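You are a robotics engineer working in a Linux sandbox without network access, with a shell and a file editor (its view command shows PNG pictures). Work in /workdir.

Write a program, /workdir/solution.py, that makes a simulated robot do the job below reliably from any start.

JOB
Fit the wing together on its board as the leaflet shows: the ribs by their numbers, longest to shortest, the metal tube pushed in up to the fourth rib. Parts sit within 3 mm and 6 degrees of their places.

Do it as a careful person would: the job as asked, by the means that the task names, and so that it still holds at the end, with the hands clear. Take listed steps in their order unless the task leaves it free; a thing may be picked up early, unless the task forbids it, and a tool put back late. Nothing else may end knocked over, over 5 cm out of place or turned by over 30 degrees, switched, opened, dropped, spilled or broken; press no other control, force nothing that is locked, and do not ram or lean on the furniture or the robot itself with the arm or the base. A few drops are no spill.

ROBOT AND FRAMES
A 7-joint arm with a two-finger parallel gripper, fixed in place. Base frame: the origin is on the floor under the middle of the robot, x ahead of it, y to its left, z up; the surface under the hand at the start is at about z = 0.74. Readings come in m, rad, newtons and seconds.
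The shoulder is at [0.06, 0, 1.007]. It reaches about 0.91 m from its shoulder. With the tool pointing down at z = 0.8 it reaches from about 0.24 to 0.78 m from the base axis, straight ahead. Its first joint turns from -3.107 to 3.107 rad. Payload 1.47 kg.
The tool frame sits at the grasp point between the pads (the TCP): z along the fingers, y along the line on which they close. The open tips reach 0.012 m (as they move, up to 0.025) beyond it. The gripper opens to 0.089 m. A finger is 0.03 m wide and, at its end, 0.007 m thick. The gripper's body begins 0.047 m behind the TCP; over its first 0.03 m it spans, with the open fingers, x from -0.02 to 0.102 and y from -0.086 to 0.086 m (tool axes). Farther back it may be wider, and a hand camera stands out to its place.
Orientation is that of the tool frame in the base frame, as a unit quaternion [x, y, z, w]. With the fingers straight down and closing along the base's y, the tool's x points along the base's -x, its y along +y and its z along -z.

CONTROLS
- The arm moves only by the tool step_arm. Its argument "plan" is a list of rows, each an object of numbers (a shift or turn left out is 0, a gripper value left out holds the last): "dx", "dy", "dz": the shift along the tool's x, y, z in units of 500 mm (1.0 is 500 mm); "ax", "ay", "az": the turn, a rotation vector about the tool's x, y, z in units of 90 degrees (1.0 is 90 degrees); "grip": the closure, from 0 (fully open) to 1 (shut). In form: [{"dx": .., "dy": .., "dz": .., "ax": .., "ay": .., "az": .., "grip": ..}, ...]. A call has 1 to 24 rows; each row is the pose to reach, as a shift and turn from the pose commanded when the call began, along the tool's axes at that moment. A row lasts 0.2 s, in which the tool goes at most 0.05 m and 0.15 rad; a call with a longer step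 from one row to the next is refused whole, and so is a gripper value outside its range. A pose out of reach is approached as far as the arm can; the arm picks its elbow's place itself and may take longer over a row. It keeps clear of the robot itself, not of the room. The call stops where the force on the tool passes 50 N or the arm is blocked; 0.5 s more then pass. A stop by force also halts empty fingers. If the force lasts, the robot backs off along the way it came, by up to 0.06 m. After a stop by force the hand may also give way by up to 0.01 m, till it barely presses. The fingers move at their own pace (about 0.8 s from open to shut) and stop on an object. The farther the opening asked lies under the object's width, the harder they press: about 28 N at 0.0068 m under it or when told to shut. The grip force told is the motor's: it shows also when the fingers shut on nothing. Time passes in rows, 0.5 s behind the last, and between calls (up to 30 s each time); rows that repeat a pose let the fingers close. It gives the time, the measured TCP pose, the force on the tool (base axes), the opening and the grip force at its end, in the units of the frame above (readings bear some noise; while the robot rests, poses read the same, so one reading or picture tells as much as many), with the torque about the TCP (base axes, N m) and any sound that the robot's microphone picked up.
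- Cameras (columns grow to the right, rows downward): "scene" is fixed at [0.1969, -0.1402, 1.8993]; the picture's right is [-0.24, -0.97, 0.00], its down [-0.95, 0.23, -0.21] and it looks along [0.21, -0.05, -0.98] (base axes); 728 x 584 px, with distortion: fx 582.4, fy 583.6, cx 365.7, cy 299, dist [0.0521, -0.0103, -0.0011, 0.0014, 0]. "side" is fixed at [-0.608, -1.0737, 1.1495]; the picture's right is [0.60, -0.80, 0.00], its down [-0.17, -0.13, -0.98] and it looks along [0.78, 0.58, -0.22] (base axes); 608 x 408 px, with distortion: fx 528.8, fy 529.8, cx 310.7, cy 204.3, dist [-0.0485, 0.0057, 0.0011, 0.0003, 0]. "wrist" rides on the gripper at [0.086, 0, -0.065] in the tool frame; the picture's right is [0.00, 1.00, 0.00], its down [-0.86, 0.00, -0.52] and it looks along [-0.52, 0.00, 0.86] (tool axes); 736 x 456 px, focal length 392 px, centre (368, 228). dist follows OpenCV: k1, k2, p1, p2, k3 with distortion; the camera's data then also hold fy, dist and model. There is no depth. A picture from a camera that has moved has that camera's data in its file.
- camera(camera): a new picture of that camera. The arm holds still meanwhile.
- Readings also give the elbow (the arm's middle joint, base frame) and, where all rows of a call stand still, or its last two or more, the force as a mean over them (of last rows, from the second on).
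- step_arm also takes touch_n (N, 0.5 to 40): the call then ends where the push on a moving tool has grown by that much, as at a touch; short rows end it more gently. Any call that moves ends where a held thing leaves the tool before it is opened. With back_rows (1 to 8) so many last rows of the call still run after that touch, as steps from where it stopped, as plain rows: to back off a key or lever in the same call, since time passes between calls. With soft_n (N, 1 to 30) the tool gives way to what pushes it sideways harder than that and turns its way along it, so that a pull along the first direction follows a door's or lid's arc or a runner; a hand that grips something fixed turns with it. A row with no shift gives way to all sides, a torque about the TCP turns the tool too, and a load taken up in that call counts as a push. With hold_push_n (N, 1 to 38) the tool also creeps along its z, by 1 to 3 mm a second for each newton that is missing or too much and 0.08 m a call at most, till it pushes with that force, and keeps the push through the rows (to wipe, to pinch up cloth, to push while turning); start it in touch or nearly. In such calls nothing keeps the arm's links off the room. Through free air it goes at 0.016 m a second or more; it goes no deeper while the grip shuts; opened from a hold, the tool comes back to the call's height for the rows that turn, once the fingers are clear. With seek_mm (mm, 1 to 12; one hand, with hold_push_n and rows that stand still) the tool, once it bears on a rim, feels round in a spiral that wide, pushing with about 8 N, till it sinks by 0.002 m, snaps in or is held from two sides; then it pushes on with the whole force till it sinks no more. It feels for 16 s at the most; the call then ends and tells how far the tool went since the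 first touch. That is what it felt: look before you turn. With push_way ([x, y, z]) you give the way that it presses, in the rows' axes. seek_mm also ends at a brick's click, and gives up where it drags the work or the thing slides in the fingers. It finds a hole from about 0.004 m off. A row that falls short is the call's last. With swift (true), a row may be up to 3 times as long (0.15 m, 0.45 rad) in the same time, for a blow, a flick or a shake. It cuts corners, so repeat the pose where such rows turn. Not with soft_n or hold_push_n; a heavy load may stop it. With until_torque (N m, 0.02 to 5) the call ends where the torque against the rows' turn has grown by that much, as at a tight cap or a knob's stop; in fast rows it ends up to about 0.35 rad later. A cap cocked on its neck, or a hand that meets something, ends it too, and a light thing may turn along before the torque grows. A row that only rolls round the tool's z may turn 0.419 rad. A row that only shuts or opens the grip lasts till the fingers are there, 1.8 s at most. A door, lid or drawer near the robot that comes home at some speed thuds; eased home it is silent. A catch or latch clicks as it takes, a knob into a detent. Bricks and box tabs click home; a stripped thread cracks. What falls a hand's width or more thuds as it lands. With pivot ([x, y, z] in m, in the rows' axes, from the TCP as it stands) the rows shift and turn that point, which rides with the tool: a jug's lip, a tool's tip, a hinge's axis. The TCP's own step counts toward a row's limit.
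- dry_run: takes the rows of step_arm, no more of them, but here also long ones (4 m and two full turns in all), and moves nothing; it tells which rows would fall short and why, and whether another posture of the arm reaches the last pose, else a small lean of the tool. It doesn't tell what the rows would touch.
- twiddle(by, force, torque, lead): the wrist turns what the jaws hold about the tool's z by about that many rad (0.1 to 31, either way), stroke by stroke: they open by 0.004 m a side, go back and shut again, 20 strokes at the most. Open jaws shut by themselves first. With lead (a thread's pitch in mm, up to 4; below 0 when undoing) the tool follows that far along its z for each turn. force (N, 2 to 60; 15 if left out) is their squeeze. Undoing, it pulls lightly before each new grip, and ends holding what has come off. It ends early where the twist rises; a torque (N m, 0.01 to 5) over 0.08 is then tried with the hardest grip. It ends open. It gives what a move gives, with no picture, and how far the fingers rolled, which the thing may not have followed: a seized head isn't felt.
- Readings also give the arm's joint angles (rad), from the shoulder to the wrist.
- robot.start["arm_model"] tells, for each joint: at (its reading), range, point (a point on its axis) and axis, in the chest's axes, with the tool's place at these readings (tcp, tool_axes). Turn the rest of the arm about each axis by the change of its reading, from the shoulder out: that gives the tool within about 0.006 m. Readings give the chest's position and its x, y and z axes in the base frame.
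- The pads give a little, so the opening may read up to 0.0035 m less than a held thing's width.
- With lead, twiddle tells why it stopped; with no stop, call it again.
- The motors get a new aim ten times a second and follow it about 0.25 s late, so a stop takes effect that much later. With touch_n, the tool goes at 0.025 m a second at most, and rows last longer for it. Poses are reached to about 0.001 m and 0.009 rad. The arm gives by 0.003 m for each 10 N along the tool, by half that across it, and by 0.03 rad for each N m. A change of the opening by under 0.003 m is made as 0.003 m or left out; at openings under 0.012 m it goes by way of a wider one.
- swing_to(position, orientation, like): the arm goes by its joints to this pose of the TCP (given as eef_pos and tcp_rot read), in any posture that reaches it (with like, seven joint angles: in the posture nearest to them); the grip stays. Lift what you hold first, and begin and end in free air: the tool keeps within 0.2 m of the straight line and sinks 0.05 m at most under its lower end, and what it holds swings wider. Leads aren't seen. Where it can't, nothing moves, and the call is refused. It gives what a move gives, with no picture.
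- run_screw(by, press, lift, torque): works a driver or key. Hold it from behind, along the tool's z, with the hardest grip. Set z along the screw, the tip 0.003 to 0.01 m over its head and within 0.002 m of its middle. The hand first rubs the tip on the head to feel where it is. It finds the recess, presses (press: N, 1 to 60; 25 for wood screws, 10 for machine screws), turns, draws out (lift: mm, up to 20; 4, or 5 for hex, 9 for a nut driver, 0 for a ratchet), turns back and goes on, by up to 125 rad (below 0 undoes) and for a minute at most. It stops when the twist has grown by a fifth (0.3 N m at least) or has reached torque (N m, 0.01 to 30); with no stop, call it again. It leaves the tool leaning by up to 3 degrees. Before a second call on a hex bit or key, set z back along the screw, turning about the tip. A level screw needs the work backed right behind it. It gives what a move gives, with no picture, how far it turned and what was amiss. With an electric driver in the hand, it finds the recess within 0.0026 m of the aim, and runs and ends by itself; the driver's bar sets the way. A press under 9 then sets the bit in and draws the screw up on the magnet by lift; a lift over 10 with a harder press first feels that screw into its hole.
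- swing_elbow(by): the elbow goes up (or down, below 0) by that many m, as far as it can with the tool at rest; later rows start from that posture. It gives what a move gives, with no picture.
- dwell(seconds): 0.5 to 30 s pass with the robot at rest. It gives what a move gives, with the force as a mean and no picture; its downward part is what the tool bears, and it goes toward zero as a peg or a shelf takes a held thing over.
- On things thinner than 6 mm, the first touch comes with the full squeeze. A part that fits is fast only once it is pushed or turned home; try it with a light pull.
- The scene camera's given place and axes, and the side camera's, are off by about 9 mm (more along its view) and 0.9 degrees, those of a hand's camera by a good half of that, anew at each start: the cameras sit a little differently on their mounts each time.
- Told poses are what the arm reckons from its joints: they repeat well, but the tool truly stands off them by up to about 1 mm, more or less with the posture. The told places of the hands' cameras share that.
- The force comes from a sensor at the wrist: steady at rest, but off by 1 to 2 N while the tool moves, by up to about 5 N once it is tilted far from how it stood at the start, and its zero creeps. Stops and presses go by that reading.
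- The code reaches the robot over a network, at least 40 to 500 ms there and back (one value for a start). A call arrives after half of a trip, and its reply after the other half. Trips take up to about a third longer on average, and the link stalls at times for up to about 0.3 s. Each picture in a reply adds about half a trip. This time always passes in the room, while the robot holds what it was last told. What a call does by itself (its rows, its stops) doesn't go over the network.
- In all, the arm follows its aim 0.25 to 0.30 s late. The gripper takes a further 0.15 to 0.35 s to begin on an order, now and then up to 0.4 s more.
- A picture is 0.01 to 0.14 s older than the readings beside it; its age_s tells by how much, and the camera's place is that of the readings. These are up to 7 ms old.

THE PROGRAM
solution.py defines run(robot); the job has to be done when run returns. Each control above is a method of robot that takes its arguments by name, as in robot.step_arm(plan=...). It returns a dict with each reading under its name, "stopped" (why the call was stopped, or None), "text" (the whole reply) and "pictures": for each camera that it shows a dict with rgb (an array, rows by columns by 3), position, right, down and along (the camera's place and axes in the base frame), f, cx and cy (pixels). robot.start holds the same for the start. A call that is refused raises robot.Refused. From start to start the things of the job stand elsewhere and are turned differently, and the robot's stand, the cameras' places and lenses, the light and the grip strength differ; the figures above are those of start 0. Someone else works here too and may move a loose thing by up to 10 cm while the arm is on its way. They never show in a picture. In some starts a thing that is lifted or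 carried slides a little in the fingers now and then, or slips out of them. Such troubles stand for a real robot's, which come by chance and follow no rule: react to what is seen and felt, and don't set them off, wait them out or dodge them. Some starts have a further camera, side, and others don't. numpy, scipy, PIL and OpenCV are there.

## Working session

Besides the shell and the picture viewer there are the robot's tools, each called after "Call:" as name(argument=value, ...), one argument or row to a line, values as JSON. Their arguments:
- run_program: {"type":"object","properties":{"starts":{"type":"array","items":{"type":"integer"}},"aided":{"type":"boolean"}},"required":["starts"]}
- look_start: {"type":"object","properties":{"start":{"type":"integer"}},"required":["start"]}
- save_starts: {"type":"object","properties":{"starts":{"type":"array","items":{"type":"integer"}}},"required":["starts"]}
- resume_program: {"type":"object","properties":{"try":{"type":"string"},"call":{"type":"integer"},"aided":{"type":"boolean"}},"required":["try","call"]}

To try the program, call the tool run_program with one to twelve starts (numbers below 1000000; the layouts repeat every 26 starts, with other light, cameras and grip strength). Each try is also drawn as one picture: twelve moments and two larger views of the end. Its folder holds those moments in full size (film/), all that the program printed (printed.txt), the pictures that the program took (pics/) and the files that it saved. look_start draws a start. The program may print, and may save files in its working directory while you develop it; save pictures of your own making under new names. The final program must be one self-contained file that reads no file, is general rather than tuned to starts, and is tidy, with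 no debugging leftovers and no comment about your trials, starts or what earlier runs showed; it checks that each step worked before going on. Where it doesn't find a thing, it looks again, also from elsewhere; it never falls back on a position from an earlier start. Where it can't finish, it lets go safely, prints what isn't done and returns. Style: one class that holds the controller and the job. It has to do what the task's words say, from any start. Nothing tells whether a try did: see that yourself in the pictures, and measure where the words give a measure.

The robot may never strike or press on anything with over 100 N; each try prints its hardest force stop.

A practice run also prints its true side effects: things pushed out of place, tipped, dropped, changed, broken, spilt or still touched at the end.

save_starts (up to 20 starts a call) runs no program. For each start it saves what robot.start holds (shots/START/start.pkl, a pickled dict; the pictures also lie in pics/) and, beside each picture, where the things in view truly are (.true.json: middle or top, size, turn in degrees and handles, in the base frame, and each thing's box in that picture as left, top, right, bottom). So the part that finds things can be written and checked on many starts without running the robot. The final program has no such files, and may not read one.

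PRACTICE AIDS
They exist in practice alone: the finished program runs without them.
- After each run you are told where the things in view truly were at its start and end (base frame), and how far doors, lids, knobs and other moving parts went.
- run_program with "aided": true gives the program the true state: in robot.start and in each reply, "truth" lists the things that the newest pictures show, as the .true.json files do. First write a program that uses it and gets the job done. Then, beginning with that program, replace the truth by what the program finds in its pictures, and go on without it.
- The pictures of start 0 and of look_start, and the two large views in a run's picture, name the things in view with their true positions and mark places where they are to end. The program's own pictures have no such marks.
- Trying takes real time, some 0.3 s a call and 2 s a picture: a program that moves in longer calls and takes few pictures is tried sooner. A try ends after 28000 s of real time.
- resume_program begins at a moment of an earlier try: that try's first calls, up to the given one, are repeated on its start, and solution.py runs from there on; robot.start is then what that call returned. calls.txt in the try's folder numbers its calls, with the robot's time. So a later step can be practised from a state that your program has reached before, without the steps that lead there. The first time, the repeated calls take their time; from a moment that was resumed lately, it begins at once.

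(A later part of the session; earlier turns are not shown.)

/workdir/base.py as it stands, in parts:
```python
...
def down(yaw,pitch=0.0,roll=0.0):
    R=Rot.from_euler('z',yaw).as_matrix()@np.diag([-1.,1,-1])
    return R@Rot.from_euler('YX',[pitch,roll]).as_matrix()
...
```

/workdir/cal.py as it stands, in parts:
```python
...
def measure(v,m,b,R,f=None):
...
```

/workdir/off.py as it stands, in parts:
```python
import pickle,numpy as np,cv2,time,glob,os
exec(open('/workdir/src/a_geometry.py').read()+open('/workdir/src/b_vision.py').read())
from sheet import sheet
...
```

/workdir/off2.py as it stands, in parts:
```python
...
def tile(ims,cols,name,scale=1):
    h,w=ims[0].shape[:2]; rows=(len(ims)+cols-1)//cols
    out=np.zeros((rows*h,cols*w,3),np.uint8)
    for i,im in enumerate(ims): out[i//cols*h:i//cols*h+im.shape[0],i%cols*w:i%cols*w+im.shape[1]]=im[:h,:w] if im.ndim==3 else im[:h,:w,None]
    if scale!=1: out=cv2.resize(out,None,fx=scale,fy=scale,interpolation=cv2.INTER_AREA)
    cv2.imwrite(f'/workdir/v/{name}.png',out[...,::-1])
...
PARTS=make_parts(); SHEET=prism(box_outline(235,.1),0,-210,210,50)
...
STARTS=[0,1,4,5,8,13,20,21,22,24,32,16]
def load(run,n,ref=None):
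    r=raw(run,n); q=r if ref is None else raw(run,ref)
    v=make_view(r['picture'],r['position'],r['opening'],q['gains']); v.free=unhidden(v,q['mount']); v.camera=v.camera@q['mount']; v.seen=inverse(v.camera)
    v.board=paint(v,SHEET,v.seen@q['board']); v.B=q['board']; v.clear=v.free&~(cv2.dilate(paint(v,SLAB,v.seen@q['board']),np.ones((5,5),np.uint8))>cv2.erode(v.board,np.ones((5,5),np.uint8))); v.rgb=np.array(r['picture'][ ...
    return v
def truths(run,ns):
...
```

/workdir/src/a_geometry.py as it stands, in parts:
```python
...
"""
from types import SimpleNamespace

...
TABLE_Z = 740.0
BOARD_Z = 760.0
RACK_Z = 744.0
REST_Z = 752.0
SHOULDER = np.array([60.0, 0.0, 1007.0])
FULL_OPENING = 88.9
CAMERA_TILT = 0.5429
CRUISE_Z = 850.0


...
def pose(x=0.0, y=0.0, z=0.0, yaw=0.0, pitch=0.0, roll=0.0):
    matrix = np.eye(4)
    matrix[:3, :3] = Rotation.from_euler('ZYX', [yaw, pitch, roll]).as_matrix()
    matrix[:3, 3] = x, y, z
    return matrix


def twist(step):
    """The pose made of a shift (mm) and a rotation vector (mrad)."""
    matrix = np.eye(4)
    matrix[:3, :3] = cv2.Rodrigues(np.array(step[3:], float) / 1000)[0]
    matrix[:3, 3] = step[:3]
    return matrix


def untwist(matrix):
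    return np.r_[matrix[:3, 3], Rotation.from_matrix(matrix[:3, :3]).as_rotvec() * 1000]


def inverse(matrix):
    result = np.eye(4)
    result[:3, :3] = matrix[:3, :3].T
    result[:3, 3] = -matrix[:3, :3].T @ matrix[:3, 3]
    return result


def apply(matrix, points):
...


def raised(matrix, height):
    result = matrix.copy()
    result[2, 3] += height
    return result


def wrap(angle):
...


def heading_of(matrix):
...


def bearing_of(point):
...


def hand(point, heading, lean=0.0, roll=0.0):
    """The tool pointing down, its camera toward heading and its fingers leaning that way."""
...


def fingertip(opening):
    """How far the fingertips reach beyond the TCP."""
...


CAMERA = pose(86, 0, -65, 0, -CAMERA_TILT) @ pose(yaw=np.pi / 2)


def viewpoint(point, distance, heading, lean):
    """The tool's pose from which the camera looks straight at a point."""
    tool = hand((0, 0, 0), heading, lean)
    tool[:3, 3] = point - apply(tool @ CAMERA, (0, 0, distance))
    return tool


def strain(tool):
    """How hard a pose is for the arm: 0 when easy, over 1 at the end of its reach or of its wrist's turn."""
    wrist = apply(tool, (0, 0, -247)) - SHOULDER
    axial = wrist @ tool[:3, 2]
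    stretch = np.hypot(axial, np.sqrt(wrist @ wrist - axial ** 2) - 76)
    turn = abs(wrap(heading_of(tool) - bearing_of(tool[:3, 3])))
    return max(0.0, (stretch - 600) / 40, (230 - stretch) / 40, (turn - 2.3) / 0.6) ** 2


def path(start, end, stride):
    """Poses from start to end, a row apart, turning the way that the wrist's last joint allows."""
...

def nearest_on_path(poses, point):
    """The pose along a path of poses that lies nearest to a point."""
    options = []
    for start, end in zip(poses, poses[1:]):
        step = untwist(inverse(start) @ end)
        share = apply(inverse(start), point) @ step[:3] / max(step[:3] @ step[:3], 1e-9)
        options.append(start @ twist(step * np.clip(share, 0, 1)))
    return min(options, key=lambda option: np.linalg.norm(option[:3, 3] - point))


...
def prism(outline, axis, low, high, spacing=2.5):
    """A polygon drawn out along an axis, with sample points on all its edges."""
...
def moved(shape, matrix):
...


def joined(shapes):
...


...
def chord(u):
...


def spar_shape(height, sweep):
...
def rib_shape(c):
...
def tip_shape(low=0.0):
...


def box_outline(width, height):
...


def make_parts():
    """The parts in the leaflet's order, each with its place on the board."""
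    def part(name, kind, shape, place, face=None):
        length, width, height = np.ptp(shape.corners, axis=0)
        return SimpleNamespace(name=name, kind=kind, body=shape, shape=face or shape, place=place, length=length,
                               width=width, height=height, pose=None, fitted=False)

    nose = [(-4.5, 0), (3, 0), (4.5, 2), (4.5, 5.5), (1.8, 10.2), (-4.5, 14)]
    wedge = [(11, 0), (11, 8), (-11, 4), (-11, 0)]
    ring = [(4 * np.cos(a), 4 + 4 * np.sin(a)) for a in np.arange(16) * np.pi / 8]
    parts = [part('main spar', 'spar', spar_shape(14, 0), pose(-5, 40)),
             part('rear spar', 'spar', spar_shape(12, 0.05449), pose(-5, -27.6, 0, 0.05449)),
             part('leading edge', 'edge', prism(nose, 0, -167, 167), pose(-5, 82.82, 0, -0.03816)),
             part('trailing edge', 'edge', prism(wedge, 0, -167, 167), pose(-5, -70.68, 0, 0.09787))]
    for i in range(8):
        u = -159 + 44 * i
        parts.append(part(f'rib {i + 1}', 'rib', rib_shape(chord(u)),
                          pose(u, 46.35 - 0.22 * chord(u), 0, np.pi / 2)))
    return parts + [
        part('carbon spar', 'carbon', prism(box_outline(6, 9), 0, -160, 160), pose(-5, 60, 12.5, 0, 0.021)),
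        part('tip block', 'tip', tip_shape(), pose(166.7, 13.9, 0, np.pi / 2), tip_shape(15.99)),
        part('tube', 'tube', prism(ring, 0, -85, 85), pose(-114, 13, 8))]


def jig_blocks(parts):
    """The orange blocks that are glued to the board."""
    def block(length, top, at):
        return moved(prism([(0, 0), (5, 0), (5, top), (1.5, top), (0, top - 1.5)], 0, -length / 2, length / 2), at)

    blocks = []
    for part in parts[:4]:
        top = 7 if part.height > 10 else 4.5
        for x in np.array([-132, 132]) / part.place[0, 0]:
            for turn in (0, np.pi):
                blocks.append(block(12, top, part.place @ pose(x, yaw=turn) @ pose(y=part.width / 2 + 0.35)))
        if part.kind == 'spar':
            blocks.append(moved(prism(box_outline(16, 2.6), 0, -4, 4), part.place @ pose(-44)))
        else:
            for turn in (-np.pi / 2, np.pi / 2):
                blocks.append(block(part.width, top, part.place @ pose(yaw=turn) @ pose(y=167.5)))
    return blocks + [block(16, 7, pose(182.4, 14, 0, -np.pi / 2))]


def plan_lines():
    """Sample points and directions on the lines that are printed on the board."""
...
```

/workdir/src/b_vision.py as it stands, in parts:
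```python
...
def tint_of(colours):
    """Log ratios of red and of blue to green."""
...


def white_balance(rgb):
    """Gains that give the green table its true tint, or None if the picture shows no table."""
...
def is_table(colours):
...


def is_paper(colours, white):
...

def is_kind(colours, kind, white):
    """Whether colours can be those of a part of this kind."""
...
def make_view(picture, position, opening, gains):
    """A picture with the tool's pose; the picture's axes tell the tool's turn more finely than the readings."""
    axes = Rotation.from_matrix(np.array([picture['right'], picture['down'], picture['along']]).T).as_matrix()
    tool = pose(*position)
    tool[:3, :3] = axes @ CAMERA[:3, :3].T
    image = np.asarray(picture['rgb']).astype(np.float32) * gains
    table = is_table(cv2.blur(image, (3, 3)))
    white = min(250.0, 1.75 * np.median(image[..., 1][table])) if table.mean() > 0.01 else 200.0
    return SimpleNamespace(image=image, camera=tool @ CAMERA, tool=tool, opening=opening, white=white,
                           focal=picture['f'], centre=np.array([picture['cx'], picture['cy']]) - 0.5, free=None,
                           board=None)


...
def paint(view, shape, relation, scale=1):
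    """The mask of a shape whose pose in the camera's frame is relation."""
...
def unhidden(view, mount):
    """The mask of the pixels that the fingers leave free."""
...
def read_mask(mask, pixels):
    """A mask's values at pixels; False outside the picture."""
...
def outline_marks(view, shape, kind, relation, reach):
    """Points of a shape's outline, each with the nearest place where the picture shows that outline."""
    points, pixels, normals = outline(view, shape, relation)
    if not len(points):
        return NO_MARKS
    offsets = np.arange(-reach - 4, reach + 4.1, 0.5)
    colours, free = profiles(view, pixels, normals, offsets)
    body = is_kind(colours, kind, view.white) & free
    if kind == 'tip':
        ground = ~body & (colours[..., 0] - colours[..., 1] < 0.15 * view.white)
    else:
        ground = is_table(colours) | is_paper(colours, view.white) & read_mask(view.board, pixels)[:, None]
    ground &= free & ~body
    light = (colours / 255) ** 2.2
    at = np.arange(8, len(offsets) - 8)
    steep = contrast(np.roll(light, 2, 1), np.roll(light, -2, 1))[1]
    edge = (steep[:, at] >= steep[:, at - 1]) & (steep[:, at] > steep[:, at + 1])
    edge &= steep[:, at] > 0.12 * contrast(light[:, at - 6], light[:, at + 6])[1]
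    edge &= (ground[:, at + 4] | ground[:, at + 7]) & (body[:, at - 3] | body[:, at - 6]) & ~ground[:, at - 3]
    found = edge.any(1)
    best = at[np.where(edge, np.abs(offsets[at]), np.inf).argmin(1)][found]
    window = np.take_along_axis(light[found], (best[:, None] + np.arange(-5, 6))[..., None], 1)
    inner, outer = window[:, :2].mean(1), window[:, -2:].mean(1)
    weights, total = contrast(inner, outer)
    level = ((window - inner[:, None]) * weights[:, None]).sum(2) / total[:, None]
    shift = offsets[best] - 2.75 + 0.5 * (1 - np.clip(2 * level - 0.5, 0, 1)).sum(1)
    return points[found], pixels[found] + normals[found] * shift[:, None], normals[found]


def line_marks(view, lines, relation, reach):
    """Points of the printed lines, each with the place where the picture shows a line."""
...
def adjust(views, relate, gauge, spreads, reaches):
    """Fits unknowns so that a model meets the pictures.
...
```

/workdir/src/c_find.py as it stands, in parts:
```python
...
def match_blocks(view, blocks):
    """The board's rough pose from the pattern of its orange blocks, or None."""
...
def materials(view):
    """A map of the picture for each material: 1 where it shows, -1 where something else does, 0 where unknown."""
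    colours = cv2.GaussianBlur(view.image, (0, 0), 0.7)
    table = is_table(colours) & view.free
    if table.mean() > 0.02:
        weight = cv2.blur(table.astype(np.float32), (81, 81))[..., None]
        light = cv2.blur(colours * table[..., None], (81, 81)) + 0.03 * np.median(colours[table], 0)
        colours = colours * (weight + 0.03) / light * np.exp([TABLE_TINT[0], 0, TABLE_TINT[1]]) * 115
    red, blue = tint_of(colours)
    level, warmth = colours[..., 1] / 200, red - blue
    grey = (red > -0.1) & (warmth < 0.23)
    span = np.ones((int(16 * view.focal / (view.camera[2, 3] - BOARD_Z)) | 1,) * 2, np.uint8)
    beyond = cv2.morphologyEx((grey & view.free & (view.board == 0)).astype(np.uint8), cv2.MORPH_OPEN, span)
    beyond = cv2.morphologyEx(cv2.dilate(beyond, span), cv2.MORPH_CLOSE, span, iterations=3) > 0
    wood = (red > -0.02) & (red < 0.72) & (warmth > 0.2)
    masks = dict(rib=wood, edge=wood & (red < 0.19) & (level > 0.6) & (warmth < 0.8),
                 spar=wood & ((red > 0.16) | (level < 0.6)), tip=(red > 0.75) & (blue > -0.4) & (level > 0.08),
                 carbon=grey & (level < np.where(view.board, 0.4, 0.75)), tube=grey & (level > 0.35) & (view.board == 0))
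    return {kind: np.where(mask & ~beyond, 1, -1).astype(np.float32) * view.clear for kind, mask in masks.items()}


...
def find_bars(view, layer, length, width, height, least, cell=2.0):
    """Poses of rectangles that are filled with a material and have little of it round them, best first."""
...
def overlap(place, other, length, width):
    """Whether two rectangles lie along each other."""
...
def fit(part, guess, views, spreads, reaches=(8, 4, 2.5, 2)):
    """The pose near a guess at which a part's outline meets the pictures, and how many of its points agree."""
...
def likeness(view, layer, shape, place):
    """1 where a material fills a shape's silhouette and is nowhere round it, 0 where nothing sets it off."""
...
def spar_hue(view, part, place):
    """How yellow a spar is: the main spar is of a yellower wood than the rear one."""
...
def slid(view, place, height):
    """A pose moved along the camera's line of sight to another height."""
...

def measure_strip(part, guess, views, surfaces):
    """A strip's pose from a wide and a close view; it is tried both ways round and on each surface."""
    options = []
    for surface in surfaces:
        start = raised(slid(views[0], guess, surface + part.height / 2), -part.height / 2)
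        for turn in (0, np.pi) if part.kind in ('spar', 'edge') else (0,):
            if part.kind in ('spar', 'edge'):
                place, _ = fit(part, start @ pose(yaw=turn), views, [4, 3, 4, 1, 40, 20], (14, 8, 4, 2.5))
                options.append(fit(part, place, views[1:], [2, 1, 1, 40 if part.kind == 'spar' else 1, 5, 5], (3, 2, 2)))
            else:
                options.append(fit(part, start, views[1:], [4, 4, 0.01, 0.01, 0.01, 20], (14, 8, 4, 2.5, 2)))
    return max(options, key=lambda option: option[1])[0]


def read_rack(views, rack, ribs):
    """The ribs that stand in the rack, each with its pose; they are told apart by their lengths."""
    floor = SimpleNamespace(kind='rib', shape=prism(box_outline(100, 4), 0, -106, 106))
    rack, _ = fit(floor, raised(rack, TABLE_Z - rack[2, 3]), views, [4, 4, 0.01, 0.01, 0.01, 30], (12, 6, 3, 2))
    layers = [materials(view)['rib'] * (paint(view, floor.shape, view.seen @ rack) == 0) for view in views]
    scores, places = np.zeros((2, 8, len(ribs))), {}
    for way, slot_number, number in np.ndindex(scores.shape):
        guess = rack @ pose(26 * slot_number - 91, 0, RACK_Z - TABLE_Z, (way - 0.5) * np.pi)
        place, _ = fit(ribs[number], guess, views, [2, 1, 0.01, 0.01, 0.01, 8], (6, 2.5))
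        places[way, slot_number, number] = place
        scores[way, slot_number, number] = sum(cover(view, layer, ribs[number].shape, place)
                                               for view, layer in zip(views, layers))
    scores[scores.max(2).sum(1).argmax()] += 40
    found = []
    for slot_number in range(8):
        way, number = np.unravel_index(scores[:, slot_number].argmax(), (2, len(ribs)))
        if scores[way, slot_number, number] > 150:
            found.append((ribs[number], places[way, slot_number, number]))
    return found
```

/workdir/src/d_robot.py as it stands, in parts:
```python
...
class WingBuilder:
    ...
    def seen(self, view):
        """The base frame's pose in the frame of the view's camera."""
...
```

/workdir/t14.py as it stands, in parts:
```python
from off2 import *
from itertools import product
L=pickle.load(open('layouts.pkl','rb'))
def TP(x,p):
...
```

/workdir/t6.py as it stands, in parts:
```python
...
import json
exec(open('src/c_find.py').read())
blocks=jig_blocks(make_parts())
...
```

```bash
cd /workdir && python - <<'E'
s=open('src/a_geometry.py').read()
s=s.replace('''CRUISE_Z = 850.0
''','''CRUISE_Z = 865.0
ATTEMPTS = 6
''')
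s=s.replace('''def viewpoint(point, distance, heading, lean):
    """The tool's pose from which the camera looks straight at a point."""
    tool = hand((0, 0, 0), heading, lean)
    tool[:3, 3] = point - apply(tool @ CAMERA, (0, 0, distance))
    return tool
''','''HAND = np.array([(0, 0, 25), (115, 25, -60), (115, -25, -60), (115, 0, -110), (0, 70, -50), (0, -70, -50),
                 (0, 0, -150), (0, 0, -300)])


def aimed(tool, point, distance):
    """The tool's pose, shifted so that the camera looks straight at a point."""
    return shifted(tool, point - apply(tool @ CAMERA, (0, 0, distance)))


def viewpoint(point, distance, heading, lean):
    return aimed(hand(point, heading, lean), point, distance)
''').replace('''np.pi / 2)


HAND''','''np.pi / 2)
HAND''')
s=s.replace('''def raised(matrix, height):
    result = matrix.copy()
    result[2, 3] += height
    return result
''','''def shifted(matrix, step):
    result = matrix.copy()
    result[:3, 3] += step
    return result


def raised(matrix, height):
    return shifted(matrix, (0, 0, height))
''')
s=s.replace('''    return max(0.0, (stretch - 600) / 40, (230 - stretch) / 40, (turn - 2.3) / 0.6) ** 2
''','''    return max(0.0, (stretch - 600) / 40, (230 - stretch) / 40, (turn - 2.3) / 0.6) ** 2 + 10 * (stretch > 644)
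''')
a=s.index('def make_parts'); b=s.index('def jig_blocks')
s=s[:a]+'''def make_parts():
    """The parts in the leaflet's order.

    Each has its place on the board, the height above its underside to which the fingertips go,
    and the spots along it where the fingers find room at that place.
    """
    def part(name, kind, body, place, tips, spots, face=None):
        length, width, height = np.ptp(body.corners, axis=0)
        return SimpleNamespace(name=name, kind=kind, body=body, shape=face or body, place=place, tips=tips, spots=spots,
                               length=length, width=width, height=height, pose=None, blocked=[], fitted=False)

    nose = [(-4.5, 0), (3, 0), (4.5, 2), (4.5, 5.5), (1.8, 10.2), (-4.5, 14)]
    wedge = [(11, 0), (11, 8), (-11, 4), (-11, 0)]
    ring = [(4 * np.cos(a), 4 + 4 * np.sin(a)) for a in np.arange(16) * np.pi / 8]
    spar_spots, edge_spots = (0, -18, 24, 55, -72, 80, -103, 103), (0, -24, 24, -55, 55, -80, 80, -103, 103)
    parts = [part('main spar', 'spar', spar_shape(14, 0), pose(-5, 40), 4, spar_spots),
             part('rear spar', 'spar', spar_shape(12, 0.05449), pose(-5, -27.6, 0, 0.05449), 3.5, spar_spots),
             part('leading edge', 'edge', prism(nose, 0, -167, 167), pose(-5, 82.82, 0, -0.03816), 0.5, edge_spots),
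             part('trailing edge', 'edge', prism(wedge, 0, -167, 167), pose(-5, -70.68, 0, 0.09787), -1.2, edge_spots)]
    for i in range(8):
        u = -159 + 44 * i
        parts.append(part(f'rib {i + 1}', 'rib', rib_shape(chord(u)), pose(u, 46.35 - 0.22 * chord(u), 0, np.pi / 2),
                          7, (max(0, 10 - 3 * i), -6)))
    return parts + [
        part('carbon spar', 'carbon', prism(box_outline(6, 9), 0, -160, 160), pose(-5, 60, 12.5, 0, 0.021),
             2, (0, -44, 44, -88, 88)),
        part('tip block', 'tip', tip_shape(), pose(166.7, 13.9, 0, np.pi / 2), 11, (0,), tip_shape(15.99)),
        part('tube', 'tube', prism(ring, 0, -85, 85), pose(-114, 13, 8), -1, (-28, -12))]


'''+s[b:]
open('src/a_geometry.py','w').write(s)

s=open('src/b_vision.py').read()
s=s.replace('''    return SimpleNamespace(image=image, camera=tool @ CAMERA, tool=tool, opening=opening, white=white,
                           focal=picture['f'], centre=np.array([picture['cx'], picture['cy']]) - 0.5, free=None,
                           board=None)
''','''    return SimpleNamespace(image=image, camera=tool @ CAMERA, tool=tool, opening=opening, white=white,
                           focal=picture['f'], centre=np.array([picture['cx'], picture['cy']]) - 0.5)
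''')
open('src/b_vision.py','w').write(s)

s=open('src/c_find.py').read()
a=s.index('def measure_strip'); b=s.index('def read_rack')
s=s[:a]+'''def measure(part, guess, views, surfaces):
    """A part's pose from a wide and a close view; it is tried both ways round and on each surface."""
    options = []
    for surface, turn in product(surfaces, (0,) if part.kind in ('carbon', 'tube') else (0, np.pi)):
        place = raised(slid(views[0], guess, surface + part.height / 2), -part.height / 2) @ pose(yaw=turn)
        if part.kind in ('spar', 'edge'):
            place, _ = fit(part, place, views, [4, 3, 4, 1, 40, 20], (14, 8, 4, 2.5))
            options.append(fit(part, place, views[1:], [2, 1, 1, 40 if part.kind == 'spar' else 1, 5, 5], (3, 2, 2)))
        else:
            options.append(fit(part, place, views[1:], [4, 4, 0.01, 0.01, 0.01, 40], (14, 14, 8, 4, 2.5, 2)))
    return max(options, key=lambda option: option[1])[0]


def upright(part, place):
    """A fitted pose without its roll, which the fingers take out, and without a pitch that is mere noise."""
    yaw, pitch, _ = Rotation.from_matrix(place[:3, :3]).as_euler('ZYX')
    middle = pose(*apply(place, (0, 0, part.height / 2)), yaw, pitch if abs(pitch) > 0.015 else 0)
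    return middle @ pose(z=-part.height / 2)


'''+s[b:]
open('src/c_find.py','w').write(s)
s=open('src/a_geometry.py').read()
s=s.replace("from types import SimpleNamespace","from itertools import product\nfrom types import SimpleNamespace")
open('src/a_geometry.py','w').write(s)
E
cat > t15.py <<'E'
from off2 import *
p=PARTS[13]
for s in STARTS:
    run=f'010_start{s}'; T=truths(run,range(8,19))[p.name]; v=load(run,18); out=[]
    for n in (8,9):
        w=load(run,n)
        for G in find_bars(w,materials(w)['tip'],p.length-6,24,756,.35):
            F=measure(p,raised(G,-8),[w,v],[740]); e=untwist(inverse(T)@F)
            out.append(f"{n}:{e[[0,1,5]].round(1)} {likeness(v,materials(v)['tip'],p.shape,F):.2f}")
    print(s,*out)
E
python t15.py
```

```text
0 8:[ 0.  -0.5  5.1] 0.87
1 8:[ 0.6 -0.6  5.1] 0.95
4 8:[ 0.8 -0.5 -5.7] 0.92
5 8:[-0.1  0.   6. ] 0.93
8 8:[ 0.   0.1 -2.2] 0.96 9:[ 0.   0.1 -2.1] 0.96
13 8:[-0.1  0.5 -5.8] 0.94 9:[-0.1  0.5 -5.9] 0.94
20 8:[-0.2 -0.1 -3.8] 0.94 9:[-0.2 -0.1 -3.8] 0.94
21 8:[-0.2  0.4 -4.4] 0.91
22 8:[-0.5 -0.6 -8.8] 0.93
24
32 8:[ 0.1 -0.3  4.7] 0.90
16 8:[ 0.1 -0.7  6.9] 0.93 9:[ 0.1 -0.7  7.2] 0.93
```

```bash
cd /workdir && python - <<'E'
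from off2 import *
ims=[]
for n in (8,18):
    w=load('010_start24',n); ims+=[w.rgb,((materials(w)['tip']+1)*127).astype(np.uint8)]
    T=truths('010_start24',range(8,19))['tip block']; m=cv2.erode(paint(w,PARTS[13].shape,w.seen@T),np.ones((3,3),np.uint8))>0
    r,b=tint_of(w.image[m]); print(np.percentile(r,[10,50,90]),np.percentile(b,[10,50,90]))
tile(ims,2,'a',0.7)
E
```

```text
[0.75 0.8  0.84] [-0.23 -0.21 -0.18]
[0.73 0.8  0.9 ] [-0.25 -0.22 -0.19]
```

View /workdir/v/a.png

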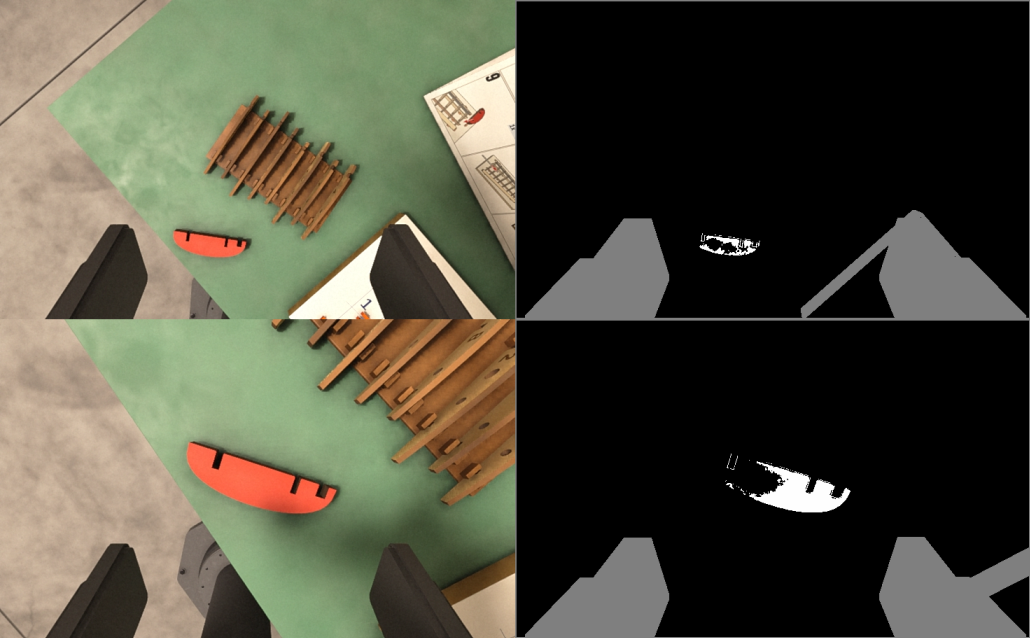

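```bash
cd /workdir && python - <<'E'
s=open('src/c_find.py').read()
s=s.replace('''    wood = (red > -0.02) & (red < 0.72) & (warmth > 0.2)
''','''    scarlet = (red > 0.5) & (blue > -0.48 * red) & (level > 0.08)
    wood = (red > -0.02) & (red < 0.72) & (warmth > 0.2) & ~scarlet
''').replace("tip=(red > 0.75) & (blue > -0.4) & (level > 0.08),","tip=scarlet,")
open('src/c_find.py','w').write(s)
s=open('src/b_vision.py').read()
s=s.replace('''        ground = is_table(colours) | is_paper(colours, view.white) & read_mask(view.board, pixels)[:, None]
''','''        ground = is_table(colours) | is_paper(colours, view.white) & read_mask(view.board, pixels)[:, None]
        if kind in ('carbon', 'tube'):
            ground |= is_kind(colours, 'rib', view.white)
''')
open('src/b_vision.py','w').write(s)
E
python t15.py | tr '\n' ';'
cat > src/d_robot.py <<'E'


# ---------------------------------------------------------------- the job

def require(condition, trouble):
    if not condition:
        raise RuntimeError(trouble)


class WingBuilder:
    """Moves the arm, looks through the hand's camera and fits the parts."""

    def __init__(self, robot):
        self.robot = robot
        self.reply = robot.start
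        self.aim = self.measured()
        self.parts = make_parts()
        self.blocks = jig_blocks(self.parts)
        self.jig = joined(self.blocks)
        self.lines = plan_lines()
        self.sheet = prism(box_outline(235, 0.1), 0, -210, 210, 50)
        self.slab = moved(prism(box_outline(235, 20), 0, -210, 210, 50), pose(z=-20))
        self.gains = None           # white balance
        self.mount = np.eye(4)      # the camera's true pose, seen from its told pose
        self.board = None           # the board's latest pose
        self.bench = None           # the board's first pose, round which things are laid out
        self.rest_z = REST_Z        # height of the strips' rest, as the arm reckons it
        self.held = None            # pose of the part in the fingers, in the tool's frame

    # ------------------------------------------------------------ the arm

    def measured(self):
        matrix = np.eye(4)
        matrix[:3, :3] = Rotation.from_quat(self.reply['tcp_rot']).as_matrix()
        matrix[:3, 3] = np.array(self.reply['eef_pos']) * 1000
        return matrix

    def opening(self):
        return self.reply['opening'] * 1000

    def follow(self, poses, opening=None, **options):
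        """Runs through the poses, one a row; returns whether the last was reached."""
        for first in range(0, len(poses), 24):
            batch = poses[first:first + 24]
            rows = []
            for target in batch:
                step = untwist(inverse(self.aim) @ target) / ([500] * 3 + [500 * np.pi] * 3)
                rows.append(dict(zip(('dx', 'dy', 'dz', 'ax', 'ay', 'az'), map(float, step))))
                if opening is not None:
                    rows[-1]['grip'] = float(np.clip(1 - opening / FULL_OPENING, 0, 1))
            self.reply = self.robot.step_arm(plan=rows, **options)
            self.trace(batch[-1], options)  #DEV
            here = self.measured()
            if 'lies on the row' in self.reply['text']:
                self.aim = nearest_on_path([self.aim] + batch, here[:3, 3])
                return False
            if self.reply['stopped'] or 'out of reach' in self.reply['text']:
                self.aim = here
                return False
            self.aim = batch[-1]
        return True

    def move(self, *targets, opening=None, stride=45.0, **options):
        return self.follow(trail(self.aim, targets, stride), opening, **options)

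    def set_opening(self, opening):
        self.follow([self.aim], opening)

    def swing(self, target):
        """Goes by the joints into the elbow-up posture, which also makes the commanded pose known exactly."""
        bearing = bearing_of(target[:3, 3])
        like = [bearing, -0.2, 0, 2.0, 0, 1.3, wrap(bearing - heading_of(target))]
        try:
            self.reply = self.robot.swing_to(position=list(target[:3, 3] / 1000), like=list(map(float, like)),
                                             orientation=list(Rotation.from_matrix(target[:3, :3]).as_quat()))
        except self.robot.Refused as error:
            self.note('swing refused', error)  #DEV
            return False
        self.trace(target, 'swing')  #DEV
        self.aim = self.measured() if self.reply['stopped'] else target
        return not self.reply['stopped']

    def hazard(self, tool, load=()):
        """A cost for a pose that strains the arm or brings hand or load near the leaflet or the arm's foot."""
        points = apply(tool, np.vstack([HAND, *load]))
        depth = 130 - np.linalg.norm(points[:, :2] - SHOULDER[:2], axis=1).min()
        if self.bench is not None:
            u, v, z = apply(inverse(self.bench), points).T
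            depth = max(depth, np.min([270 - abs(u), v - 220 - 0.25 * z, 260 - z], 0).max())
        return 3 * strain(tool) + max(0.0, depth) / 3

    def easiest(self, options):
        """Of pairs of a cost and a pose, the pose for which cost and hazard are least."""
        return min(options, key=lambda option: option[0] + self.hazard(option[1]))[1]

    def route(self, target, height, load=()):
        """Poses up to a height and across to above the target, drawn back from the leaflet where need be."""
        start, end = (raised(tool, max(0.0, height - tool[2, 3])) for tool in (self.aim, target))
        back = np.zeros(3) if self.bench is None else -self.bench[:3, 1]
        options = []
        for first, second in product((0, 70, 140), repeat=2):
            poses = trail(self.aim, [start, shifted(start, first * back), shifted(end, second * back), end], 45)
            options.append(((first + second) / 70 + sum(self.hazard(tool, load) for tool in poses), poses))
        return min(options, key=lambda option: option[0])[1]

    def travel(self, target, opening=None):
        """Brings the empty hand to a pose; returns whether it got there."""
        if self.aim[2, 3] < 830:
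            self.move(raised(self.aim, 835 - self.aim[2, 3]))
        poses = self.route(target, CRUISE_Z)
        if not self.follow(poses, opening) and self.reply['stopped']:
            self.move(raised(self.aim, 40))
        if np.linalg.norm(self.aim[:3, 3] - poses[-1][:3, 3]) < 150:
            self.swing(poses[-1])
        return self.aim is target or self.move(target)

    # ------------------------------------------------------------ the camera

    def view_of(self, picture):
        if self.gains is None:
            self.gains = white_balance(picture['rgb'])
        gains = np.ones(3, np.float32) if self.gains is None else self.gains
        view = make_view(picture, self.measured()[:3, 3], self.opening(), gains)
        view.camera = view.camera @ self.mount
        view.seen = inverse(view.camera)
        view.free = view.board = view.clear = unhidden(view, self.mount)
        if self.board is not None:
            view.board = paint(view, self.sheet, view.seen @ self.board)
            slab, margin = paint(view, self.slab, view.seen @ self.board), np.ones((5, 5), np.uint8)
            view.clear = view.free & (cv2.dilate(slab, margin) <= cv2.erode(view.board, margin))
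        return view

    def photo(self):
        self.reply = self.robot.dwell(seconds=0.5)
        picture = self.robot.camera(camera='wrist')['pictures']['wrist']
        self.keep(picture)  #DEV
        return self.view_of(picture)

    def look(self, tool, opening=FULL_OPENING):
        self.travel(tool, opening)
        return self.photo()

    def look_down(self, point, distance):
        """A view of a point from above."""
        return self.look(self.easiest([
            (2 * abs(lean - CAMERA_TILT) + abs(turn), viewpoint(point, distance, bearing_of(point) + turn, lean))
            for lean in (0.2, 0.35, CAMERA_TILT, 0.7, 0.9) for turn in (0, 0.4, -0.4)]))

    def look_across(self, part, place):
        """A view of a strip's whole length, from the side."""
        middle, distance = apply(place, (0, 0, part.height / 2)), 150 + part.length / 4
        return self.look(self.easiest([
            (cost + 0.2 * abs(wrap(heading - heading_of(self.aim))), viewpoint(middle, distance, heading, lean))
            for heading in heading_of(place) + np.array([0.5, -0.5]) * np.pi
            for cost, lean in ((0, -0.1), (0.3, 0.05), (0.8, 0.2), (1.5, 1.05))]))

    # ------------------------------------------------------------ the board

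    def board_marks(self, view, relation, reach):
        marks = line_marks(view, self.lines, relation, reach), outline_marks(view, self.jig, 'block', relation, reach)
        return [np.vstack(pair) for pair in zip(*marks)]

    def spot_board(self, view):
        """The board's rough pose and a view of it; looks round the table if the given view does not show it."""
        for bearing in (None, 0.35, -0.3, 0.9, -0.9, 0.0, 1.5, -1.5):
            if bearing is not None:
                point = apply(pose(*SHOULDER[:2], BOARD_Z, bearing), (400, 0, 0))
                view = self.look(viewpoint(point, 420, bearing, 0.3))
            rough = match_blocks(view, self.blocks)
            if rough is not None:
                view = self.look(viewpoint(rough[:3, 3], 330, heading_of(rough) + np.pi / 2, 0.3))
                rough = match_blocks(view, self.blocks)
            if rough is not None:
                return rough, view
        raise RuntimeError('the board is nowhere to be seen')

    def calibrate(self):
        """Finds the board and, from several views of it, how the camera sits on the hand."""
        rough, view = self.spot_board(self.view_of(self.robot.start['pictures']['wrist']))
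        self.bench, views = rough, [view]
        for u, distance, turn, lean in ((-90, 190, 1, 0), (-110, 170, 0, 0), (110, 170, 0, 0), (90, 170, 1, 0.1),
                                        (120, 190, 2, 0), (-100, 170, 2, 0)):
            tool = viewpoint(apply(rough, (u, 0, 0)), distance, heading_of(rough) + turn * np.pi / 2, lean)
            views.append(self.look(tool))

        def board_at(values):
            return rough @ twist([*values[6:9], 0, 0, values[9]])

        values, count = adjust(views, lambda x: [inverse(view.camera @ twist(x[:6])) @ board_at(x) for view in views],
                               self.board_marks, [10, 10, 10, 15, 15, 15, 10, 10, 0.3, 20], (30, 20, 12, 6, 3, 2))
        self.note('calibrated', values.round(2), count)  #DEV
        require(count > 2500, 'the views of the board do not agree')
        self.mount, self.board = twist(values[:6]), board_at(values)

    def board_in(self, view):
        """The board's pose as this view shows it, free of the arm's own errors; None if it is not where it was."""
        values, count = adjust([view], lambda x: [view.seen @ self.board @ twist(x)], self.board_marks,
                               [1, 1, 0.2, 0.5, 0.5, 2], (6, 3, 2))
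        self.note('board', values.round(2), count)  #DEV
        return self.board @ twist(values) if count > 60 else None

    # ------------------------------------------------------------ finding the parts

    def locate(self, part):
        """Looks over the table, first where such parts are laid out, until the part is found."""
        side = -1 if part.kind in ('rib', 'tip') else 1
        for u, v in ((425, 20), (0, 60), (-425, 20), (620, 160), (560, -140), (380, 260), (-600, 120)):
            wide = self.look_down(apply(self.bench, (side * u, v, -20)), 430)
            if part.kind == 'rib':
                self.survey_rack(wide)
            else:
                self.survey(part, wide)
            if part.pose is not None:
                return
        raise RuntimeError('it is nowhere to be seen')

    def surfaces(self, place):
        """The heights at which a part may lie at this place."""
        u, v, _ = apply(inverse(self.board), place[:3, 3])
        return [BOARD_Z] if abs(u) < 210 and abs(v) < 118 else [self.rest_z, self.rest_z + TABLE_Z - REST_Z]

    def survey(self, part, wide):
        """Takes a close look at each thing in a wide view that may be the part."""
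        length, width = (104, 24) if part.kind == 'tip' else (part.length, 22 if part.width > 20 else min(part.width, 6))
        layer, guesses = materials(wide)[part.kind], []
        for bar in find_bars(wide, layer, length, width, 756, 0.35)[:6]:
            if any(other.fitted and overlap(bar, self.board @ other.place, other.length, 14) for other in self.parts):
                continue
            place, _ = fit(part, raised(bar, -10), [wide], [6, 4, 3, 0.1, 15, 20])
            score = likeness(wide, layer, part.shape, place)
            if score > 0.4:
                guesses.append((score + self.right_wood(part, wide, place), bar))
        self.note('guesses', [(round(score, 2), bar[:2, 3].round()) for score, bar in guesses])  #DEV
        for _, bar in sorted(guesses, key=lambda guess: -guess[0]):
            close = self.look_down(bar[:3, 3], 220) if part.kind == 'tip' else self.look_across(part, raised(bar, -7))
            surfaces = self.surfaces(bar)[-1:] if part.kind == 'tip' else self.surfaces(bar)
            place = measure(part, bar, [wide, close], surfaces)
            score = likeness(close, materials(close)['rib' if part.kind == 'edge' else part.kind], part.shape, place)
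            self.note('measured', part.name, show(place), round(score, 2), self.right_wood(part, close, place))  #DEV
            if score > {'edge': 0.72, 'carbon': 0.4}.get(part.kind, 0.5) and self.right_wood(part, close, place):
                part.pose = upright(part, place)
                if part.kind == 'edge' and abs(place[2, 3] - REST_Z) < 5 and part.pose[2, 0] == 0:
                    self.rest_z = place[2, 3]
                return

    def right_wood(self, part, view, place):
        return part.kind != 'spar' or (spar_hue(view, part, place) > 1.45) == (part is self.parts[0])

    def survey_rack(self, wide):
        """Finds the rack in a wide view and reads which rib stands where."""
        ribs = [part for part in self.parts if part.kind == 'rib']
        for rack in find_bars(wide, materials(wide)['rib'], 212, 100, RACK_Z, 0.6)[:2]:
            if np.cos(heading_of(rack) + np.pi / 2 - bearing_of(rack[:3, 3])) < 0:
                rack = rack @ pose(yaw=np.pi)
            views = [self.look(self.easiest([
                (2 * abs(lean - CAMERA_TILT), viewpoint(apply(rack, (x, -40, 0)), 260, heading_of(rack) + np.pi / 2, lean))
                for lean in (0.35, CAMERA_TILT, 0.7)])) for x in (-30, 30)]
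            for rib, place in read_rack(views, rack, ribs):
                self.note('in rack', rib.name, show(place))  #DEV
                if not rib.fitted:
                    rib.pose = place

    # ------------------------------------------------------------ taking a part

    def plan_grip(self, part):
        """The tool's pose in the part's frame, and its pose for taking it, that are easiest at both ends."""
        on_table = part.pose[2, 3] < RACK_Z - 1.5 and part.kind != 'rib'
        rolls = (0, 0.05, 0.1) + ((0.2, 0.3) if on_table or part.kind == 'tube' else ())
        if part.width > 20:
            rolls = (0,)
        leans = (0, 0.17, 0.35, 0.5, 0.65) if part.kind == 'rib' else (0, 0.17, -0.15, 0.35, -0.3)
        ways = (0, np.pi) if part.kind in ('carbon', 'tube') else (0,)
        target, options = self.board @ part.place, []
        for spot, turn, lean in product(part.spots, (0, np.pi), leans):
            corner = 15 * abs(np.sin(lean))
            tips = max(part.tips, corner - 3) if part.kind == 'tube' else part.tips + corner - (corner > 5) * (part.tips > 3) * 2
            grip = hand((spot, 0, tips), turn, lean) @ pose(z=-fingertip(part.width))
            cost = abs(spot - part.spots[0]) / 150 + 4 * abs(lean) + (lean < 0) + self.hazard(target @ grip)
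            cost += 1.5 * (part.kind == 'rib' and turn > 0) + 0.5 * (40 < abs(spot) < 86 and not on_table)
            for way, roll, sign in product(ways, rolls, (1, -1)):
                place = part.pose @ pose(yaw=way)
                tool = place @ pose(z=max(tips, 0) + 3 * roll) @ pose(roll=sign * roll) @ pose(z=-max(tips, 0)) @ grip
                near = sum(np.linalg.norm(tool[:2, 3] - point) < 20 for point in part.blocked)
                options.append((cost + 12 * roll + 3 * near + self.hazard(tool), grip, tool, place))
        cost, grip, tool, part.pose = min(options, key=lambda option: option[0])
        self.note('grip', round(cost, 2), show(grip), show(tool))  #DEV
        return grip, inverse(part.pose) @ tool

    def holding(self, part):
        return self.reply['grasp_force'] > 10 and -3 < self.opening() - part.width < 1.5

    def pick(self, part):
        """Checks the part's pose from just above it, grips it and lifts it."""
        grip, reach = self.plan_grip(part)
        point = apply(part.pose, (0 if part.kind == 'rib' else grip[0, 3], 0, part.height))
        view = self.look(aimed(part.pose @ reach, point, 160), part.width + 10)
        ends = 3 if part.kind in ('rib', 'tip') else 0.01
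        place, count = fit(part, part.pose, [view], [ends, 3, ends / 2, 0.01, 0.01, 20])
        self.note('hover', untwist(inverse(part.pose) @ place).round(1), count, round(likeness(view, materials(view)['rib' if part.kind == 'edge' else part.kind], part.shape, place), 2))  #DEV
        part.pose = None
        require(count >= 15, 'it is no longer where it was seen')
        tool = place @ reach
        require(self.move(raised(tool, 28)), 'the hand did not get to it')
        self.move(tool, stride=4, touch_n=5)
        short = self.measured()[2, 3] - tool[2, 3]
        if short < 3:
            self.set_opening(0)
        if short >= 3 or not self.holding(part):
            part.blocked.append(tool[:2, 3])
            raise RuntimeError('the fingers did not get round it')
        slip = untwist(reach @ inverse(self.measured()) @ place)
        self.held = inverse(grip) @ twist(slip * [1, 0, 1, 0, 1, 0])
        self.move(raised(self.aim, 30), stride=8)
        require(self.holding(part), 'it slipped out of the fingers')

    # ------------------------------------------------------------ fitting a part

    def carry(self, part, place):
        """Brings the part that is held to a pose."""
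        tool = place @ inverse(self.held)
        load = [apply(self.held, np.outer(np.linspace(-0.5, 0.5, 7), (part.length, 0, 0)))]
        height = (835 if part.length > 300 else 805) + tool[2, 3] - place[2, 3]
        poses = self.route(tool, height, load)
        arrived = self.follow(poses + path(poses[-1], tool, 20))
        require(self.holding(part), 'it slipped out of the fingers')
        require(arrived, 'the hand did not get to the board')

    def sight(self, part):
        """Measures the board and the held part in one picture; returns the tool's pose that fits the part."""
        view = self.photo()
        require(self.holding(part), 'it slipped out of the fingers')
        board = self.board_in(view)
        require(board is not None, 'the board is not where it was')
        ends = 2 if part.kind in ('rib', 'tip') else 0.01
        place, count = fit(part, view.tool @ self.held, [view], [ends, 0.5, 0.01, 0.01, 0.01, 3])
        self.note('in hand', untwist(inverse(view.tool @ self.held) @ place).round(2), count)  #DEV
        self.held = inverse(view.tool) @ place
        return board @ part.place @ inverse(self.held)

    def lower(self, tool, start):
        """Goes down from above a pose until something is touched; returns by how much the hand stays above it."""
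        self.move(raised(tool, start), stride=10)
        self.move(raised(tool, -3), stride=1.5, touch_n=5)
        self.note('lowered', untwist(inverse(tool) @ self.measured()).round(1))  #DEV
        return self.measured()[2, 3] - tool[2, 3]

    def seat(self, part):
        """Sets the held part into its place; where it stays high, feels for the place along its length."""
        self.carry(part, raised(self.board @ part.place, 24))
        tool = self.sight(part)
        along = (self.board @ part.place)[:3, 0]
        enough = {'carbon': 6, 'tip': 12.5}.get(part.kind, 1.6 + max(0, -part.tips))
        heights, start = {}, 17
        for shift in (0, 1, -1, 2.2, -2.2, 3.5, -3.5):
            heights[shift] = self.lower(shifted(tool, shift * along), start)
            require(self.holding(part), 'it slipped out of the fingers')
            if heights[shift] < enough:
                break
            start = heights[shift] + 3
            self.move(raised(self.aim, 3))
        else:
            self.lower(shifted(tool, min(heights, key=lambda shift: heights[shift] + 0.2 * abs(shift)) * along), start)
        self.let_go(part)

    def let_go(self, part):
        self.set_opening(min(FULL_OPENING, max(part.width, self.opening()) + 8))
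        self.held = None
        self.move(raised(self.aim, 45), stride=12)

    def press(self, part, point):
        """Pushes the part down with the shut fingers; returns by how much its top then stands too high."""
        top = self.board @ part.place @ pose(*point)
        tool = self.easiest([(0.1 * abs(wrap(heading_of(top) + turn - heading_of(self.aim))),
                              top @ hand((0, 0, fingertip(0)), turn)) for turn in (0, np.pi)])
        self.follow(self.route(raised(tool, 30), tool[2, 3] + 30), 0)
        self.set_opening(0)
        self.move(raised(tool, 15))
        self.move(raised(tool, -3), stride=1.5, touch_n=8)
        height = self.measured()[2, 3] - tool[2, 3]
        self.note('pressed', round(height, 1))  #DEV
        self.move(raised(tool, 45), stride=12)
        return height

    def insert(self, part):
        """Feeds the held tube through the ribs' holes, and pushes it home with the shut fingers."""
        def tool_at(back, side=0.0, up=0.0):
            return self.board @ part.place @ pose(-back, side, up) @ inverse(self.held)

        self.carry(part, self.board @ part.place @ pose(-140, 0, 15))
        self.photo()  #DEV
        self.move(tool_at(140), stride=6)
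        for side, up in ((0, 0), (0, 1.2), (0, -1.2), (1.2, 0), (-1.2, 0), (0, 2.4), (0, -2.4), (0, 3.6), (0, -3.6)):
            self.move(tool_at(138, side, up))
            through = self.move(tool_at(34, side, up), stride=2, touch_n=4)
            self.note('poked', side, up, apply(inverse(self.board @ part.place), (self.measured() @ self.held)[:3, 3]).round(1))  #DEV
            require(self.holding(part), 'it slipped out of the fingers')
            if through:
                break
            self.move(tool_at(140, side, up), stride=5)
        require(through, 'it does not go through the holes')
        self.let_go(part)
        end = self.board @ part.place @ pose(-part.length / 2 - 15, 0, -3)
        tool = self.easiest([(0.1 * abs(wrap(heading_of(end) + turn - heading_of(self.aim))),
                              end @ hand((0, 0, fingertip(0)), turn)) for turn in (0, np.pi)])
        along = end[:3, 0]
        self.move(raised(shifted(tool, -48 * along), 30), opening=0)
        self.set_opening(0)
        self.move(shifted(tool, -48 * along), stride=4, touch_n=4)
        self.move(shifted(tool, 5 * along), stride=1.5, touch_n=4)
        short = (tool[:3, 3] - self.measured()[:3, 3]) @ along
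        self.note('pushed', round(short, 1))  #DEV
        self.move(shifted(self.aim, -6 * along))
        self.move(raised(self.aim, 50), stride=12)
        return abs(short) < 2.5

    def inspect(self, part):
        """Whether a picture shows the part in its place."""
        home = self.board @ part.place
        if part.length > 300:
            view = self.look_across(part, home)
        elif part.kind == 'rib':
            view = self.look(self.easiest([(0.5 * turn, viewpoint(apply(home, (0, -70, 10)), 170, heading_of(home) + turn, 0.1))
                                           for turn in (0, np.pi)]))
        else:
            view = self.look_down(home[:3, 3], 200)
        board = self.board_in(view)
        require(board is not None, 'the board is not where it was')
        home = board @ part.place
        spreads = [3, 3, 1, 0.01, 0.01, 20] if part.kind == 'tip' else [3, 0.3, 3, 0.01, 20, 3]
        place, count = max((fit(part, home @ pose(yaw=turn), [view], spreads)
                            for turn in ((0, np.pi) if part.kind == 'spar' else (0,))), key=lambda option: option[1])
        error = np.linalg.norm(apply(place, part.body.corners) - apply(home, part.body.corners), axis=1).max()
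        self.note('inspected', part.name, untwist(inverse(home) @ place).round(1), count, round(error, 1), round(likeness(view, materials(view)['rib' if part.kind == 'edge' else part.kind], part.shape, place), 2))  #DEV
        part.pose = upright(part, place) if count > 40 else None
        return count > 40 and error < 2.2

    def install(self, part):
        """One attempt at a part, from finding it to checking it in its place."""
        if part.pose is None:
            self.locate(part)
        self.pick(part)
        if part.kind == 'tube':
            require(self.insert(part), 'it did not go home')
            return
        self.seat(part)
        if part.kind == 'tip':
            self.press(part, (8, -3, part.height))
        require(self.inspect(part), 'it does not sit in its place')

    # ------------------------------------------------------------ the whole job

    def recover(self, part):
        """Frees the hand after a trouble; a part that is still held is first set down."""
        if self.held is not None and self.holding(part):
            self.move(raised(self.aim, -120), stride=3, touch_n=4)
        self.let_go(part)

    def work(self):
        try:
            self.calibrate()
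            for part in self.parts:
                for _ in range(ATTEMPTS):
                    self.note('=====', part.name)  #DEV
                    try:
                        self.install(part)
                        part.fitted = True
                        break
                    except RuntimeError as trouble:
                        print(f'{part.name}: {trouble}')
                        self.trouble(part, trouble)  #DEV
                        self.recover(part)
                require(part.fitted, f'the {part.name} could not be fitted')
        except (RuntimeError, self.robot.Refused) as trouble:
            print(f'Stopped: {trouble}.')
        self.move(raised(self.aim, max(0.0, 950 - self.aim[2, 3])), opening=FULL_OPENING)
        missing = [part.name for part in self.parts if not part.fitted]
        print('Not done: ' + ', '.join(missing) if missing else 'The wing is assembled.')
E
python - <<'E'
s=open('src/a_geometry.py').read()
s=s.replace('''def nearest_on_path(''','''def trail(start, targets, stride):
    """Poses from start through all targets."""
    poses = [start]
    for target in targets:
        if np.abs(target - poses[-1]).max() > 1e-6:
            poses += path(poses[-1], target, stride)
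    return poses[1:] or [start]


def nearest_on_path(''')
open('src/a_geometry.py','w').write(s)
E
cat > src/x_dev.py <<'E'


import pickle, time, traceback, zlib
np.set_printoptions(suppress=True, linewidth=220, precision=2)


def show(m):
    return f"{m[:3, 3].round(1)} ypr{np.degrees(Rotation.from_matrix(m[:3, :3]).as_euler('ZYX')).round(1)}"


class Dev(WingBuilder):
    shots = 0
    troubles = 0
    log = None

    def out(self, *a):
        if self.log is None:
            self.log = open('log.txt', 'w')
        print(*a, file=self.log, flush=True)

    def note(self, *a):
        self.out(f"[{self.reply['time_s']:.0f}]", *a)

    def trouble(self, part, trouble):
        self.note('TROUBLE', part.name, trouble)
        self.troubles += 1
        if self.troubles >= LIMIT:
            self.robot.camera(camera='scene')
            raise self.robot.Refused('dev limit')

    def trace(self, target, options):
        r = self.reply
        e = untwist(inverse(target) @ self.measured())
        t = r['text'].split('\n')
        extra = [l for l in t if not any(l.startswith(k) for k in ('time_s', 'eef_pos', 'tcp_rot', 'ft_force', 'moment', 'opening', 'grasp_force', 'joint angles', 'elbow', 'chest', 'joints allow', 'mean force'))]
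        self.out(f"   ~{r['time_s']:.1f} at {target[:3, 3].round(1)} h{np.degrees(heading_of(target)):.0f} e{e.round(1)} F{r['ft_force']} M{r['moment']} o{r['opening'] * 1000:.1f} g{r['grasp_force']} {options or ''} {' | '.join(extra)[:260]}")

    def keep(self, picture):
        self.shots += 1
        v = make_view(picture, self.measured()[:3, 3], 0, 1)
        self.out(f"   #pic {self.shots} e{untwist(inverse(self.aim) @ v.tool).round(1)} j{self.reply['joint angles']}")
        pickle.dump(dict(picture=picture, position=self.measured()[:3, 3], aim=self.aim, opening=self.opening(), mount=self.mount, board=self.board, gains=self.gains, held=self.held,
                         parts=[(p.name, p.pose, p.fitted) for p in self.parts], time=self.reply['time_s']), open(f'p{self.shots}.pkl', 'wb'))


LIMIT = 4


def run(robot):
    try:
        Dev(robot).work()
    except Exception:
        traceback.print_exc()
E
cat > build.sh <<'E'
cd /workdir && cat src/a_geometry.py src/b_vision.py src/c_find.py src/d_robot.py src/x_dev.py > solution.py && python -m pyflakes solution.py 2>/dev/null; python -c "import ast;ast.parse(open('/workdir/solution.py').read())"
E
sh build.sh; df -h /workdir | tail -1
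```

```text
0 8:[ 0.  -0.5  5.1] 0.96;1 8:[ 0.6 -0.6  5. ] 0.98;4 8:[ 0.8 -0.5 -5.7] 0.98;5 8:[-0.1  0.   6. ] 0.98;8 8:[ 0.   0.1 -2.2] 0.99 9:[ 0.   0.1 -2.1] 0.99;13 8:[-0.1  0.5 -5.9] 0.98 9:[-0.1  0.5 -6.1] 0.98;20 8:[-0.2 -0.1 -3.9] 0.98 9:[-0.2 -0.1 -3.9] 0.98;21 8:[-0.2  0.4 -4.4] 0.98;22 8:[-0.5 -0.6 -8.9] 0.97 9:[-0.5 -0.6 -8.9] 0.97;24 8:[-0.4  0.5  5.1] 0.98 9:[-0.4  0.5  5.3] 0.98;32 8:[ 0.1 -0.3  4.7] 0.97;16 8:[ 0.1 -0.7  6.8] 0.98 9:[ 0.1 -0.7  7.2] 0.98;/dev/vda        252G  2.4G   79G   3% /
```

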